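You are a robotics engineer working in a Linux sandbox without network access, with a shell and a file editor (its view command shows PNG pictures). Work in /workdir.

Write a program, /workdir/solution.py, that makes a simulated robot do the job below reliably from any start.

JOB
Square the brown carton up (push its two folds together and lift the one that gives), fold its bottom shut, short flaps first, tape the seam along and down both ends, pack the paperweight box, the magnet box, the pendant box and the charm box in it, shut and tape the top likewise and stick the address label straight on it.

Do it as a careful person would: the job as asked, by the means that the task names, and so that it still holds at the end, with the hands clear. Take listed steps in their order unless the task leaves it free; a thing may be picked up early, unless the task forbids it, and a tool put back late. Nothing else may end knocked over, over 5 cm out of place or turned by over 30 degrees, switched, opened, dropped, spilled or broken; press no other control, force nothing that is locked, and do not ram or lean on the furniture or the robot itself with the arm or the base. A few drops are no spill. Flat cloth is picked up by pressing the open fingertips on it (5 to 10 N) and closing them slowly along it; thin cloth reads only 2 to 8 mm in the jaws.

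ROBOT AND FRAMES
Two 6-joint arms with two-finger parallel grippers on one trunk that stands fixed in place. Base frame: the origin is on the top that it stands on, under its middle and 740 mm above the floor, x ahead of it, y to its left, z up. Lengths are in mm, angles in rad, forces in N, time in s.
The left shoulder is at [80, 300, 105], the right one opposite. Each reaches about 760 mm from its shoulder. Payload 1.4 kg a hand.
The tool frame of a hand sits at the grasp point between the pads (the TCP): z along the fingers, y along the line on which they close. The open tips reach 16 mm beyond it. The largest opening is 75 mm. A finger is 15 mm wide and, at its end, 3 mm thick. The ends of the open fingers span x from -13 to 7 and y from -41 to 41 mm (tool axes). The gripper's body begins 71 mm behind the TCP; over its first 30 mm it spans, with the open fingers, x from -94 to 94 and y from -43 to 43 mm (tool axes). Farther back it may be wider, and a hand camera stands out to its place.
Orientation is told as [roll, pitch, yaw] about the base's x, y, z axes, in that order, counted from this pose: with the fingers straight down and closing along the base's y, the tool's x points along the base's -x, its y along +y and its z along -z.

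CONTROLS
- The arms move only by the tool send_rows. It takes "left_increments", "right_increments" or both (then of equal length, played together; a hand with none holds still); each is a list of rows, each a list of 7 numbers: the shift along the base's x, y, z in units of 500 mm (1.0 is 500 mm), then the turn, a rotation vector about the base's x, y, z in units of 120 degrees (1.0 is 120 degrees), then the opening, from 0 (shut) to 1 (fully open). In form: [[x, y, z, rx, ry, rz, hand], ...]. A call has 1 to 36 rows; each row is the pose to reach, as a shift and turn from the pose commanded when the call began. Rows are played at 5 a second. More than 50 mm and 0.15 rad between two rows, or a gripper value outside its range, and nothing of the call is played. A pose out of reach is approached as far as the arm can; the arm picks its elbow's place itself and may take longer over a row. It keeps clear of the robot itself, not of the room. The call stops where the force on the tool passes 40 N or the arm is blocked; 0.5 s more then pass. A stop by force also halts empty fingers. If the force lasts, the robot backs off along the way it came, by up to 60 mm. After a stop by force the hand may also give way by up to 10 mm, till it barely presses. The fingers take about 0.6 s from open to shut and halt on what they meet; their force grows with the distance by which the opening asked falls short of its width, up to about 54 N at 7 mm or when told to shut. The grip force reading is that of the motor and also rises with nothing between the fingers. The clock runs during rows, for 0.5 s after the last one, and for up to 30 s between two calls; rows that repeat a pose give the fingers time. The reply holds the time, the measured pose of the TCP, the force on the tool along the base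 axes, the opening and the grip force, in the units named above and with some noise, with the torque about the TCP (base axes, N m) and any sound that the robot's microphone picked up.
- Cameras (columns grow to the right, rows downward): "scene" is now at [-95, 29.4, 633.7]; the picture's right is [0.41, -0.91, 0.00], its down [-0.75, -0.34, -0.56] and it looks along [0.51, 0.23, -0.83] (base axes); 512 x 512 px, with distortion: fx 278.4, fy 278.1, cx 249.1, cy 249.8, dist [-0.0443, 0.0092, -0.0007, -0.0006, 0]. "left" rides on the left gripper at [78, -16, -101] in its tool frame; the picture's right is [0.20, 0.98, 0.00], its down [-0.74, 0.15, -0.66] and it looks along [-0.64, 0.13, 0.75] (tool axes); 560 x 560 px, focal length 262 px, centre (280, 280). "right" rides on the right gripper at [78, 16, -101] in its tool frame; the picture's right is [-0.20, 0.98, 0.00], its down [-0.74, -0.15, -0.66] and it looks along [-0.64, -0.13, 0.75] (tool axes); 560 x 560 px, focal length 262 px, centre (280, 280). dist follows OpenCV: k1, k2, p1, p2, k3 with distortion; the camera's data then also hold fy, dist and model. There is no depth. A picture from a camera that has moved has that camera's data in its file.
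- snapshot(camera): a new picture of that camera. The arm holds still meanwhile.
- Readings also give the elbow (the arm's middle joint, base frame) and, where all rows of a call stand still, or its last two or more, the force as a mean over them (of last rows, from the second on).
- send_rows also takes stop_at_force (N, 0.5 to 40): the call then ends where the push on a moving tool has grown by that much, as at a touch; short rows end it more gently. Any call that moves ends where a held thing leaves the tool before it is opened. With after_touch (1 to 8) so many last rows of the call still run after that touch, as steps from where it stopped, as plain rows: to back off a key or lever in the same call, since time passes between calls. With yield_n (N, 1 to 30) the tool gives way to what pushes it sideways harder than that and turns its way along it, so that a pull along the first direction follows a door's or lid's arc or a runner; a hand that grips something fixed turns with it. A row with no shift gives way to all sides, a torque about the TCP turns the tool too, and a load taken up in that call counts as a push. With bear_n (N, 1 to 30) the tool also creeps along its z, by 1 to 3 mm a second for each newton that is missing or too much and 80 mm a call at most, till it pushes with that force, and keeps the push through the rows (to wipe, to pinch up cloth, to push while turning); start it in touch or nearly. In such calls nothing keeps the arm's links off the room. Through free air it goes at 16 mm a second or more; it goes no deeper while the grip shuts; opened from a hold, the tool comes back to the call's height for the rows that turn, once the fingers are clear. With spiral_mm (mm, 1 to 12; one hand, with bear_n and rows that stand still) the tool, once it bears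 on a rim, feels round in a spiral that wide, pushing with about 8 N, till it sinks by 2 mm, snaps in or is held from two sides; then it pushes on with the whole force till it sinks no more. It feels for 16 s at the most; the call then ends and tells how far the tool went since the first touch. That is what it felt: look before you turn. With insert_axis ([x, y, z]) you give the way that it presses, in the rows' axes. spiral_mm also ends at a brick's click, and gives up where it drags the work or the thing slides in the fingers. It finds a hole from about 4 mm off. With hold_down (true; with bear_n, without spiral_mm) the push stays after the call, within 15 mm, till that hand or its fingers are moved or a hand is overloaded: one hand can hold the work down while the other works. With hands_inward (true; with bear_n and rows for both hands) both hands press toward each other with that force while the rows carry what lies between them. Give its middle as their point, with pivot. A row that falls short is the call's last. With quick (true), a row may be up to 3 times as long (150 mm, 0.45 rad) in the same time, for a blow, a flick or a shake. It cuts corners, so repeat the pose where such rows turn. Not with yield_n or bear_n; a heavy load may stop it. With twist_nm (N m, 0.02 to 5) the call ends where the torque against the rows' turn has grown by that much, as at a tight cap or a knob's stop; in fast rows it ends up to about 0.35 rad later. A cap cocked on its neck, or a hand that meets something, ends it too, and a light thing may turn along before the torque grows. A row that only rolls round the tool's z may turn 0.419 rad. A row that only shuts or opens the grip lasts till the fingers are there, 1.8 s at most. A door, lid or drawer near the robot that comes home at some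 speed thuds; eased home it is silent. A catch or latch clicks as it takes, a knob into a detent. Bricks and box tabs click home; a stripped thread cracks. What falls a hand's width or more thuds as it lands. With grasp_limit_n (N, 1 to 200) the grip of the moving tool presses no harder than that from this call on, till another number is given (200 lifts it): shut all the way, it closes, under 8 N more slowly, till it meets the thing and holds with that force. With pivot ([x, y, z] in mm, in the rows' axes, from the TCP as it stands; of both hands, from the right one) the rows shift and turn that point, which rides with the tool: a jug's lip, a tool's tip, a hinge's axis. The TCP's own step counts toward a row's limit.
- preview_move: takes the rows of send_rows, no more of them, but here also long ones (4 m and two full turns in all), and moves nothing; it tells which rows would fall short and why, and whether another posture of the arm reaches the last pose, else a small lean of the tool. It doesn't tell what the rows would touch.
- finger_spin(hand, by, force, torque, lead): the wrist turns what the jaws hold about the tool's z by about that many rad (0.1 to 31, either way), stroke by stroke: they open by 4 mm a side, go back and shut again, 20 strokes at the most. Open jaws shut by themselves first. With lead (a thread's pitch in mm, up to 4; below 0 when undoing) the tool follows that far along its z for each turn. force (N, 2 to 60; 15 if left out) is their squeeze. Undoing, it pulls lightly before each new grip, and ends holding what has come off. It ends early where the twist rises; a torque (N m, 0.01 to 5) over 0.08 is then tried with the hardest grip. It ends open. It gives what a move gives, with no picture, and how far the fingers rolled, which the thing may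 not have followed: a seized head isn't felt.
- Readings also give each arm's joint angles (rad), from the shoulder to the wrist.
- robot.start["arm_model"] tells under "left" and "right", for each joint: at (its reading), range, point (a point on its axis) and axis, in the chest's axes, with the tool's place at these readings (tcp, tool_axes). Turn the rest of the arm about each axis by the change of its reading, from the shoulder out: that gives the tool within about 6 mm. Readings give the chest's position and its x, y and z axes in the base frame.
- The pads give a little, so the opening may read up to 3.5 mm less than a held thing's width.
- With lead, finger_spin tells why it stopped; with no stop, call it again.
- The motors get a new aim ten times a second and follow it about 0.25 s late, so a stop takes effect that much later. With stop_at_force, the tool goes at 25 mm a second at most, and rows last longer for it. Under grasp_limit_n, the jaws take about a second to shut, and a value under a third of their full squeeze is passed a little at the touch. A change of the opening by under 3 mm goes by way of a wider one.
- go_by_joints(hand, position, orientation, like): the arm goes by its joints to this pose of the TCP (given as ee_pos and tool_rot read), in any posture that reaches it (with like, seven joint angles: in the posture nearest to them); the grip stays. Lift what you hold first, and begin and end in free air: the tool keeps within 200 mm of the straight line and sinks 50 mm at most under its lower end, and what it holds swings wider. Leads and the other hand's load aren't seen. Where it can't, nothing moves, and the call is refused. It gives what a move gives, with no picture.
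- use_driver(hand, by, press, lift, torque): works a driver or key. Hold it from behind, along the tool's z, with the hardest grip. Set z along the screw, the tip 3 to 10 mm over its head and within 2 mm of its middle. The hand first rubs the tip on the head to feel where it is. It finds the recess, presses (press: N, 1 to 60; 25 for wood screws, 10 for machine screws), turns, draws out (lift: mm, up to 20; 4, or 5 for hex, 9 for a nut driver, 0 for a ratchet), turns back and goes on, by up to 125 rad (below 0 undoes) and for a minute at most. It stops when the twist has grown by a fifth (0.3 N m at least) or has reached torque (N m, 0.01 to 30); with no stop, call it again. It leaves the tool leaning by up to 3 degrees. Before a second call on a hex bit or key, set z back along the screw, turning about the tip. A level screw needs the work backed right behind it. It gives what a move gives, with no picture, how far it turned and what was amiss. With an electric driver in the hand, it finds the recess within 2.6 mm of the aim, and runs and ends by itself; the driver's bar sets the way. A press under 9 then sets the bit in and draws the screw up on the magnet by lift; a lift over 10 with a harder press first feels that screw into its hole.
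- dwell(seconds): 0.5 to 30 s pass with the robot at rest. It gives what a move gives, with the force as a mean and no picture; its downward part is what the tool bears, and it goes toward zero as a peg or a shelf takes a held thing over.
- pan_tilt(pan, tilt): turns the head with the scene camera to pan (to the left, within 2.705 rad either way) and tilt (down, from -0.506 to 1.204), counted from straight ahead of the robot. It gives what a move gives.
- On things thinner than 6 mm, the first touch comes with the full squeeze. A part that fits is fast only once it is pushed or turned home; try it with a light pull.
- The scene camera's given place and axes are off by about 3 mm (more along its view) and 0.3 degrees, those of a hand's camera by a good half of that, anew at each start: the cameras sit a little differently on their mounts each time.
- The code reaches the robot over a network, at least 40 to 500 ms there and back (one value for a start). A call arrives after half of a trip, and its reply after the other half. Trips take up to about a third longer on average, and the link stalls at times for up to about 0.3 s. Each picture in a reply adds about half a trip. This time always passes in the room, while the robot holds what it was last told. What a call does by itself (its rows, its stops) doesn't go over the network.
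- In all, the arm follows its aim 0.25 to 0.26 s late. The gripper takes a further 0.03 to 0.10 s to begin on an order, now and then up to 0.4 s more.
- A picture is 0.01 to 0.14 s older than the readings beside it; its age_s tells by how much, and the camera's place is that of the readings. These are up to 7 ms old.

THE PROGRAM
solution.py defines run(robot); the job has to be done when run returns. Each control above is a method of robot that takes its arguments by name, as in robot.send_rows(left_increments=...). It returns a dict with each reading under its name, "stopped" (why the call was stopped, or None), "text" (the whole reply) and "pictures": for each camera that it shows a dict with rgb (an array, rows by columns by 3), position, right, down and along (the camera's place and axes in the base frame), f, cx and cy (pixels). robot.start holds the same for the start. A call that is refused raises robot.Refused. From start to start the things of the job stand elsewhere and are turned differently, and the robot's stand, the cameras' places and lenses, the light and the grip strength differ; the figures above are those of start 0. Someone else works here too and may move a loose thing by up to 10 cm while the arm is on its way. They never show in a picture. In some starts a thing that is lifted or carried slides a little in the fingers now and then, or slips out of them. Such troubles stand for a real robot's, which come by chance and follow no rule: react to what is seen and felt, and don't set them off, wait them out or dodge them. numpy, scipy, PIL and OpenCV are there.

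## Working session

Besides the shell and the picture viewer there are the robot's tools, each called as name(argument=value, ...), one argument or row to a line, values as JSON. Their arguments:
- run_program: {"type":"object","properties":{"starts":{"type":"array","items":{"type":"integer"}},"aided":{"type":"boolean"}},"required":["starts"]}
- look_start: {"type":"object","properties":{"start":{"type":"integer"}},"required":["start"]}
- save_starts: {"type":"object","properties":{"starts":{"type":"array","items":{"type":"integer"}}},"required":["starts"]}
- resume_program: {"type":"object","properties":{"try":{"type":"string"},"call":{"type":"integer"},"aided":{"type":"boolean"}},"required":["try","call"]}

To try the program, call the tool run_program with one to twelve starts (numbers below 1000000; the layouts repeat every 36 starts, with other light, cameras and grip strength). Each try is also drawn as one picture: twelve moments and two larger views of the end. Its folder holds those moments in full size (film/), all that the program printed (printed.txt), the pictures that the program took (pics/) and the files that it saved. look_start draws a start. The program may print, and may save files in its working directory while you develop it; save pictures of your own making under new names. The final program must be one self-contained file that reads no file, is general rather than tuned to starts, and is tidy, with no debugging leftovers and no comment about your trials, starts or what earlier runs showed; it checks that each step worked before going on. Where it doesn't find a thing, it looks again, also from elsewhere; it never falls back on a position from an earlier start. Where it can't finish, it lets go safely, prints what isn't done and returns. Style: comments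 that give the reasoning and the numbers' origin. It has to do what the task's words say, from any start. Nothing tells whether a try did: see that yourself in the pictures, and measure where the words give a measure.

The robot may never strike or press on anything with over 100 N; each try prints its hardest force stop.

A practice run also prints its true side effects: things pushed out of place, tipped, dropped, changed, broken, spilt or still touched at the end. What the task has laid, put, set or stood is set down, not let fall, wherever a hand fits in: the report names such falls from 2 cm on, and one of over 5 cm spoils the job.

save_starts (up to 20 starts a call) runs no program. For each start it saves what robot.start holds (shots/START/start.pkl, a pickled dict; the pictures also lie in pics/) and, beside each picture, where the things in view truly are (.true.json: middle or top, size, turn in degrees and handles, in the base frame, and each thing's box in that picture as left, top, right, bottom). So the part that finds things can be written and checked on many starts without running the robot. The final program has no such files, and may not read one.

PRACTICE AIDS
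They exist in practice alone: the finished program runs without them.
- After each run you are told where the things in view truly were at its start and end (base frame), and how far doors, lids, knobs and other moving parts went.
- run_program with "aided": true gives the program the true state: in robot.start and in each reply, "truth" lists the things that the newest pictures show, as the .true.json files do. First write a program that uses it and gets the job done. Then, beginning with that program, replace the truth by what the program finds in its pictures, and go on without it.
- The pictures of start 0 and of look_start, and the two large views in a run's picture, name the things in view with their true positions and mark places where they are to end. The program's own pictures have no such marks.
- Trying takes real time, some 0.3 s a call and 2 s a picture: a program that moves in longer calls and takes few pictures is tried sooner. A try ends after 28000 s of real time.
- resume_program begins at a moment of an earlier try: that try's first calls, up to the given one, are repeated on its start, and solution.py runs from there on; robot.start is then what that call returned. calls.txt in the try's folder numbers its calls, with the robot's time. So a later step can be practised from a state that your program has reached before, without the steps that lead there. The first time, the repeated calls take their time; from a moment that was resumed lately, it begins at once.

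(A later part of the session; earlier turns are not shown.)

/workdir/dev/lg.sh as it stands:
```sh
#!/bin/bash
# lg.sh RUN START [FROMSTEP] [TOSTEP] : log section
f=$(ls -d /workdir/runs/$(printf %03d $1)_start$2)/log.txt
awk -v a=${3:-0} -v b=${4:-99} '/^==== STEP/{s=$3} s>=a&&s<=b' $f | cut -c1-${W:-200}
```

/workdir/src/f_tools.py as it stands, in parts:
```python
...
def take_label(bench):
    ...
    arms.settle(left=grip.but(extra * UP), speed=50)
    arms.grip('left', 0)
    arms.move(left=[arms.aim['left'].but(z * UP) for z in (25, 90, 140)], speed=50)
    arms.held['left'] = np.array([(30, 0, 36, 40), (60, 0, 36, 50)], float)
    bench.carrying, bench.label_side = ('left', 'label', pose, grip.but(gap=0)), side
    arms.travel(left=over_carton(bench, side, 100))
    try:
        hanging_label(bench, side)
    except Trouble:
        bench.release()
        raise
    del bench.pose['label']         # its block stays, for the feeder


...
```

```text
truly, parts that move: brown carton front bottom flap turns from 90 (shut) to 0 (open) degrees: 0 at the start, 0 to 0 on the way, 0 at the end; brown carton back bottom flap turns from 90 (shut) to 0 (open) degrees: 0 at the start, 0 to 0 on the way, 0 at the end; brown carton left bottom flap turns from 90 (shut) to 0 (open) degrees: 0 at the start, 0 to 0 on the way, 0 at the end; brown carton left wall turns from 90 (shut) to 0 (open) degrees: 2 at the start, 2 to 2 on the way, 2 at the end; brown carton back wall turns from 90 (shut) to 0 (open) degrees: 178 at the start, 178 to 178 on the way, 178 at the end; brown carton front top flap turns from 90 (shut) to 0 (open) degrees: 0 at the start, 0 to 0 on the way, 0 at the end; brown carton left top flap turns from 90 (shut) to 0 (open) degrees: 0 at the start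, 0 to 0 on the way, 0 at the end; brown carton back top flap turns from 90 (shut) to 0 (open) degrees: 0 at the start, 0 to 0 on the way, 0 at the end

start 367: the program ran to its end; ended at 873 s after 543 calls; force stops 0; side effects: none; picture: runs/092_start367/film.png
truly, at the start (base frame, mm): paperweight box middle [257.0, -174.0, 28.0], turned 68.0 degrees; brown carton inside top [297.0, 210.0, 74.0], turned 92.0 degrees; magnet box middle [299.0, -83.0, 28.0], turned 60.0 degrees; pendant box middle [166.0, -132.0, 28.0], turned 63.0 degrees; charm box middle [208.0, -41.0, 28.0], turned 71.0 degrees; address label middle [243.0, 685.0, 75.0], turned 84.0 degrees; brown carton back bottom flap middle [334.0, 351.0, 11.0], turned to 0.0 degrees (shut 90.0, open 0.0); brown carton front bottom flap middle [339.0, 211.0, 2.0], turned to 0.0 degrees (shut 90.0, open 0.0); brown carton left bottom flap middle [336.0, 181.0, 8.0], turned to 0.0 degrees (shut 90.0, open 0.0); brown carton back wall middle [248.0, 348.0, 11.0], turned to 178.0 degrees (shut 90.0, open 0.0); brown carton left wall middle [254.0, 178.0, 8.0], turned to 2.0 degrees (shut 90.0, open 0.0); brown carton back top flap middle [161.0, 345.0, 11.0], turned to 0.0 degrees (shut 90.0, open 0.0); brown carton front top flap middle [166.0, 205.0, 2.0], turned to 0.0 degrees (shut 90.0, open 0.0); brown carton left top flap middle [171.0, 175.0, 8.0], turned to 0.0 degrees (shut 90.0, open 0.0); goods board middle [233.0, -108.0, 4.0], turned 65.0 degrees; red tape gun middle [187.0, 518.0, 29.0], turned 175.0 degrees
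truly, at the end (base frame, mm): brown carton middle [304.0, 93.0, 52.0], turned -171.0 degrees; address label middle [277.0, 150.0, 106.0], turned -77.0 degrees; brown carton back top flap middle [280.0, 198.0, 103.0], turned to 90.1 degrees (shut 90.0, open 0.0); red tape gun middle [188.0, 523.0, 29.0], turned 174.0 degrees; brown carton right top flap middle [224.0, 154.0, 98.0], turned to 91.4 degrees (shut 90.0, open 0.0); brown carton front top flap middle [298.0, 128.0, 103.0], turned to 90.2 degrees (shut 90.0, open 0.0); brown carton right wall middle [189.0, 147.0, 52.0], turned to 87.2 degrees (shut 90.0, open 0.0); label feeder middle [217.0, 688.0, 38.0], turned 84.0 degrees; goods board middle [230.0, -120.0, 4.0], turned 65.0 degrees
truly, parts that move: brown carton back bottom flap turns from 90 (shut) to 0 (open) degrees: 0 at the start, -0.3 to 90.5 on the way, 90 at the end; brown carton front bottom flap turns from 90 (shut) to 0 (open) degrees: 0 at the start, -0.2 to 90.4 on the way, 90.1 at the end; brown carton left bottom flap turns from 90 (shut) to 0 (open) degrees: 0 at the start, 0 to 172 on the way, 89.7 at the end; brown carton back wall turns from 90 (shut) to 0 (open) degrees: 178 at the start, 45 to 178 on the way, 92.8 at the end; brown carton left wall turns from 90 (shut) to 0 (open) degrees: 2 at the start, 2 to 135 on the way, 87.2 at the end; brown carton back top flap turns from 90 (shut) to 0 (open) degrees: 0 at the start, -1.1 to 90.4 on the way, 90.1 at the end; brown carton front top flap turns from 90 (shut) to 0 (open) degrees: 0 at the start, -0.2 to 90.4 on the way, 90.2 at the end; brown carton left top flap turns from 90 (shut) to 0 (open) degrees: 0 at the start, -1.7 to 130.6 on the way, 90 at the end

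start 405: the program ran to its end; ended at 388 s after 286 calls; force stops 0; side effects: none; picture: runs/092_start405/film.png
truly, at the start (base frame, mm): paperweight box middle [267.0, -77.0, 28.0], turned 99.0 degrees; brown carton inside top [279.0, 205.0, 74.0], turned 91.0 degrees; magnet box middle [257.0, 22.0, 28.0], turned 91.0 degrees; pendant box middle [167.0, -87.0, 28.0], turned 94.0 degrees; charm box middle [158.0, 12.0, 28.0], turned 102.0 degrees; address label middle [266.0, 705.0, 75.0], turned 108.0 degrees; brown carton back bottom flap middle [319.0, 346.0, 11.0], turned to 0.0 degrees (shut 90.0, open 0.0); brown carton front bottom flap middle [320.0, 206.0, 2.0], turned to 0.0 degrees (shut 90.0, open 0.0); brown carton left bottom flap middle [317.0, 175.0, 8.0], turned to 0.0 degrees (shut 90.0, open 0.0); brown carton back wall middle [232.0, 344.0, 11.0], turned to 178.0 degrees (shut 90.0, open 0.0); brown carton left wall middle [234.0, 174.0, 8.0], turned to 2.0 degrees (shut 90.0, open 0.0); brown carton back top flap middle [146.0, 343.0, 11.0], turned to 0.0 degrees (shut 90.0, open 0.0); brown carton front top flap middle [148.0, 204.0, 2.0], turned to 0.0 degrees (shut 90.0, open 0.0); brown carton left top flap middle [152.0, 173.0, 8.0], turned to 0.0 degrees (shut 90.0, open 0.0); red tape gun middle [180.0, 514.0, 29.0], turned -178.0 degrees; goods board middle [212.0, -32.0, 4.0], turned 96.0 degrees
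truly, at the end (base frame, mm): paperweight box middle [267.0, -77.0, 28.0], turned 99.0 degrees; brown carton inside top [279.0, 205.0, 74.0], turned 91.0 degrees; magnet box middle [257.0, 22.0, 28.0], turned 91.0 degrees; pendant box middle [167.0, -87.0, 28.0], turned 94.0 degrees; charm box middle [158.0, 12.0, 28.0], turned 102.0 degrees; address label middle [266.0, 705.0, 75.0], turned 108.0 degrees; brown carton back bottom flap middle [319.0, 346.0, 11.0], turned to 0.0 degrees (shut 90.0, open 0.0); brown carton back wall middle [232.0, 344.0, 11.0], turned to 178.0 degrees (shut 90.0, open 0.0); red tape gun middle [180.0, 514.0, 29.0], turned -178.0 degrees; brown carton back top flap middle [146.0, 343.0, 11.0], turned to 0.0 degrees (shut 90.0, open 0.0); brown carton front bottom flap middle [320.0, 206.0, 2.0], turned to 0.0 degrees (shut 90.0, open 0.0); brown carton left bottom flap middle [317.0, 175.0, 8.0], turned to 0.0 degrees (shut 90.0, open 0.0); brown carton left wall middle [234.0, 174.0, 8.0], turned to 2.0 degrees (shut 90.0, open 0.0); label feeder middle [241.0, 697.0, 38.0], turned 108.0 degrees; brown carton front top flap middle [148.0, 204.0, 2.0], turned to 0.0 degrees (shut 90.0, open 0.0); brown carton left top flap middle [152.0, 173.0, 8.0], turned to 0.0 degrees (shut 90.0, open 0.0)
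truly, parts that move: brown carton back bottom flap turns from 90 (shut) to 0 (open) degrees: 0 at the start, 0 to 0 on the way, 0 at the end; brown carton front bottom flap turns from 90 (shut) to 0 (open) degrees: 0 at the start, 0 to 0 on the way, 0 at the end; brown carton left bottom flap turns from 90 (shut) to 0 (open) degrees: 0 at the start, 0 to 0 on the way, 0 at the end; brown carton back wall turns from 90 (shut) to 0 (open) degrees: 178 at the start, 178 to 178 on the way, 178 at the end; brown carton left wall turns from 90 (shut) to 0 (open) degrees: 2 at the start, 2 to 2 on the way, 2 at the end; brown carton back top flap turns from 90 (shut) to 0 (open) degrees: 0 at the start, 0 to 0 on the way, 0 at the end; brown carton front top flap turns from 90 (shut) to 0 (open) degrees: 0 at the start, 0 to 0 on the way, 0 at the end; brown carton left top flap turns from 90 (shut) to 0 (open) degrees: 0 at the start, 0 to 0 on the way, 0 at the end
```

```bash
cd /workdir; for d in $(ls -d runs/092_start* | sort -t t -k3 -n); do echo "## $(basename $d) $(grep CHECKPOINT $d/log.txt | awk '{printf "%s:%s ",$4,$(NF-4)}')"; grep -E "FAILED|>>|While letting" $d/log.txt | grep -v -E "heard: (rip|snap)" | sed 's/Trouble: //; s/move:[0-9]* play:[0-9]*//' | cut -c1-150 | uniq -c | head -7; done
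```

```text
## 092_start3 1:79 2:103 3:150 4:206 5:293 6:307 7:327 8:390 9:406 10:501 11:515 12:541 
      1 FAILED square_up:168 open_carton:143 check:26 the fold has slipped away
      2 FAILED stand_on_top_flaps:258 tumble:245 check:26 the carton has slipped from the hands
      1   >> 564 stopped in row 4 (left hand): the arm was blocked; the commanded pose is now the measured one
      1 FAILED tape:221 roll_tape:135 travel:460  a move ended early (stopped in row 4 (left hand): the arm was blocked; the commanded pose is now the measure
      1   >> 612 stopped in row 7 (left hand): the arm was blocked; the commanded pose is now the measured one
      1 FAILED tape:221 roll_tape:135 travel:460  a move ended early (stopped in row 7 (left hand): the arm was blocked; the commanded pose is now the measure
      1   >> 660 stopped in row 5 (left hand): the arm was blocked; the commanded pose is now the measured one
## 092_start16 1:70 2:92 3:108 4:127 5:142 6:156 7:176 8:235 9:253 10:385 11:399 12:424 13:483 14:525 
      1 FAILED pack:277 pack_one:257 pick_up:23 check:26 the pendant box is not in the jaws
## 092_start28 1:76 2:101 3:179 4:198 5:213 6:227 7:247 8:310 9:327 
      1   >> 111 right hand out of reach, approached as far as the arm can: row 2 (row 2: the arm would meet the robot's body; short by 6.0 mm and 0.0 rad)
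      1 FAILED lay_flat_carton:99 drag:16 follow:305  a move ended early (right hand out of reach, approached as far as the arm can: row 2 (row 2: the arm wou
      1   >> 142 right hand out of reach, approached as far as the arm can: row 2 (row 2: the arm would meet the robot's body; short by 6.0 mm and 0.0 rad)
      1 FAILED lay_flat_carton:99 drag:16 follow:305  a move ended early (right hand out of reach, approached as far as the arm can: row 2 (row 2: the arm wou
      3 FAILED pack:277 pack_one:257 pick_up:20 check:26 a finger has landed on the charm box
      1   >> 475 stopped in row 1 (right hand): the force on the tool passed its limit at 40 N (the readings are from after the stop); the commanded pose is n
      1 FAILED pack:277 pack_one:257 pick_up:16 travel:460  a move ended early (stopped in row 1 (right hand): the force on the tool passed its limit at 40 N 
## 092_start110 1:75 2:102 3:119 4:139 5:153 6:167 7:188 8:251 9:268 10:361 11:375 12:400 13:463 14:507 
## 092_start148 1:74 2:100 3:116 4:135 5:149 6:163 7:183 8:244 9:261 
      5 FAILED pack:277 pack_one:257 pick_up:20 check:26 a finger has landed on the charm box
## 092_start190 1:66 2:88 3:132 4:151 5:166 6:180 7:200 8:259 9:276 10:371 11:385 12:410 13:469 14:511 
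## 092_start235 1:76 2:101 3:118 4:137 5:151 6:165 7:185 8:247 9:264 10:358 11:372 12:397 13:460 
      1 FAILED stick_label:380 take_label:334 move:289 between:277 command:265 the left hand cannot reach [111. 395. 164.]
      1   >> 490 left hand out of reach, approached as far as the arm can: row 2 (row 2: the arm would meet the robot's body; short by 2.0 mm and 0.105 rad)
      1 FAILED stick_label:380 take_label:325 travel:465 travel:451 route:408 command:265 the left hand cannot reach [ 44. 360. 150.]
      1 FAILED stick_label:380 take_label:325 travel:465 travel:451 route:408 command:265 the left hand cannot reach [ 61. 395. 155.]
      1 FAILED stick_label:380 take_label:325 travel:465 travel:451 route:408 command:265 the left hand cannot reach [ 62. 395. 155.]
      1 FAILED stick_label:380 take_label:325 travel:465 travel:451 route:408 command:265 the left hand cannot reach [ 63. 395. 155.]
## 092_start284 1:70 2:92 3:108 4:127 5:142 6:156 7:176 8:309 9:326 10:423 11:437 12:464 13:576 14:618 
      1   >> 194 stopped in row 20 (left hand): the arm was blocked; the commanded pose is now the measured one
      1 FAILED tape:221 roll_tape:135 travel:460  a move ended early (stopped in row 20 (left hand): the arm was blocked; the commanded pose is now the measur
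      1 FAILED tape:221 roll_tape:153  a move ended early (stopped in row 3 (left hand): the arm was blocked; the commanded pose is now the measured one)
## 092_start293 1:74 2:98 3:114 4:133 5:147 6:161 7:181 8:242 9:259 10:350 11:364 12:389 13:451 14:495 
## 092_start330 1:74 
      5 FAILED make_room:80 slide_board:51 drag:14 confirm:124 check:26 the board has moved
## 092_start367 1:77 2:101 3:117 4:136 5:151 6:165 7:185 8:247 9:263 10:353 11:367 12:393 13:456 14:513 
      1 FAILED stick_label:382 lay_label:372 move:289 between:277 command:265 the left hand cannot reach [208.  11. 121.]
## 092_start405 
      5 FAILED get_bearings:153 find:93 check:26 the label is not to be seen
```

```bash
cd /workdir; W=160 dev/lg.sh 92 284 7 7 | grep -B4 -A3 "blocked; the commanded pose is now the measured one$" | cut -c1-160; W=160 dev/lg.sh 92 284 12 12 | grep -B5 -A12 ">>.*blocked" | cut -c1-160;  W=160 dev/lg.sh 92 3 12 12 | grep -B3 -A2 ">>.*blocked" | cut -c1-160 | head -16; grep -E "^ *(193|194|195)\b" runs/092_start284/calls.txt | cut -c1-300
```

```text
190 318s hold_shut:106 R [360 -41 229] off[1 -1 -3] 1d F[2 2 2] g75
191 322s hold_shut:107 R [350 -46 166] off[-8 -6 -8] 3d F[-2 -0 14] g52
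192 SEE hold_shut:110 carton [300. -59.] [17. 90. 90. 90. -2.] ov 0.98 | true [299. -58. 121.] a=-163 ez=[  -0.   -0. -100.] th=88 bb=90 fb=90 ft=2 lb=92
193 326s roll_tape:135 L [328 383 340] off[0 1 -3] 1d F[-2 2 -8] g22
  >> 194 stopped in row 20 (left hand): the arm was blocked; the commanded pose is now the measured one
FAILED tape:221 roll_tape:135 travel:460 move:301 play:338 Trouble: a move ended early (stopped in row 20 (left hand): the arm was blocked; the commanded pose i
While taping the bottom: a move ended early (stopped in row 20 (left hand): the arm was blocked; the commanded pose is now the measured one).
197 334s  L [62 -52 477] off[0 0 0] 0d F[-1 1 -6] g22
488 857s roll_tape:137 L [160 -73 47] off[2 -2 8] 1d F[-1 1 -1] g22
  >> 489 heard: rip
489 860s roll_tape:140 L [190 -65 48] off[6 1 2] 2d F[-7 -3 -5] g22 R [344 -34 97] off[-12 -7 -7] 3d F[-1 1 14] g52
  >> 490 heard: snap, rip
490 862s roll_tape:143 L [191 -62 90] off[1 3 -8] 1d F[-8 -1 -7] g22
  >> 491 heard: rip | stopped in row 3 (left hand): the arm was blocked; the commanded pose is now the measured one
FAILED tape:221 roll_tape:153 move:301 play:338 Trouble: a move ended early (stopped in row 3 (left hand): the arm was blocked; the commanded pose is now the me
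While taping the top: a move ended early (stopped in row 3 (left hand): the arm was blocked; the commanded pose is now the measured one).
494 867s  L [156 -93 286] off[0 0 0] 0d F[0 1 -3] g22
495 868s  R [349 -25 105] off[-0 0 0] 0d F[0 1 0] g52
496 870s  L [147 -62 306] off[1 -2 9] 1d F[2 -2 -2] g22
497 871s  R [339 -43 139] off[-1 1 -7] 1d F[-2 -1 -3] g52
500 873s put_gun:64 L [208 -53 316] off[0 1 2] 1d F[-2 2 -8] g22
  >> 501 heard: snap
501 875s put_gun:64 L [201 -29 302] off[0 -2 -2] 1d F[-1 -0 -5] g22
502 879s put_gun:64 L [365 282 289] off[-1 -1 -1] 1d F[-0 -1 -5] g22
503 881s put_gun:64 L [336 329 113] off[-3 0 1] 1d F[-2 -2 -6] g22
504 883s put_gun:65 L [342 331 36] off[3 2 4] 1d F[0 -1 -3] g22
561 864s roll_tape:135 L [329 95 339] off[1 -0 0] 1d F[3 -1 1] g22
562 866s roll_tape:135 L [230 53 266] off[4 -4 4] 2d F[0 -2 -1] g22
563 868s roll_tape:135 L [157 -30 436] off[5 3 5] 1d F[1 0 -5] g22
  >> 564 stopped in row 4 (left hand): the arm was blocked; the commanded pose is now the measured one
FAILED tape:221 roll_tape:135 travel:460 move:301 play:338 Trouble: a move ended early (stopped in row 4 (left hand): the arm was blocked; the commanded pose is
While taping the top: a move ended early (stopped in row 4 (left hand): the arm was blocked; the commanded pose is now the measured one).
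--
609 SEE hold_shut:110 carton [296. -16.] [11. 90. 90. 90. -2.] ov 0.97 | true [296. -18.  52.] a=10 ez=[   0.    0. -100.] th=87 bb=90 fb=90 rb=91
610 930s roll_tape:135 L [360 108 357] off[3 -1 -0] 1d F[2 -1 -2] g22
611 932s roll_tape:135 L [297 45 365] off[1 -3 1] 0d F[1 -2 -0] g22
  >> 612 stopped in row 7 (left hand): the arm was blocked; the commanded pose is now the measured one
FAILED tape:221 roll_tape:135 travel:460 move:301 play:338 Trouble: a move ended early (stopped in row 7 (left hand): the arm was blocked; the commanded pose is
While taping the top: a move ended early (stopped in row 7 (left hand): the arm was blocked; the commanded pose is now the measured one).
--
657 SEE hold_shut:110 carton [299. -14.] [11. 90. 90. 90. -3.] ov 0.97 | true [299. -16.  52.] a=11 ez=[   0.    0. -100.] th=87 bb=90 fb=90 rb=91
658 995s roll_tape:135 L [333 183 344] off[2 -0 0] 1d F[1 -2 -1] g22
193 325.5 s send_rows
194 330.8 s send_rows
195 331.7 s go_by_joints
```

```bash
cd /workdir && ls && wc -l src/*.py
```

```text
dev
pics
runs
shots
solution.py
src
start0
tab.py
   465 src/a_core.py
   318 src/b_sight.py
   120 src/c_things.py
   163 src/d_bench.py
   397 src/e_carton.py
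   430 src/f_tools.py
    77 src/g_run.py
  1970 total
```

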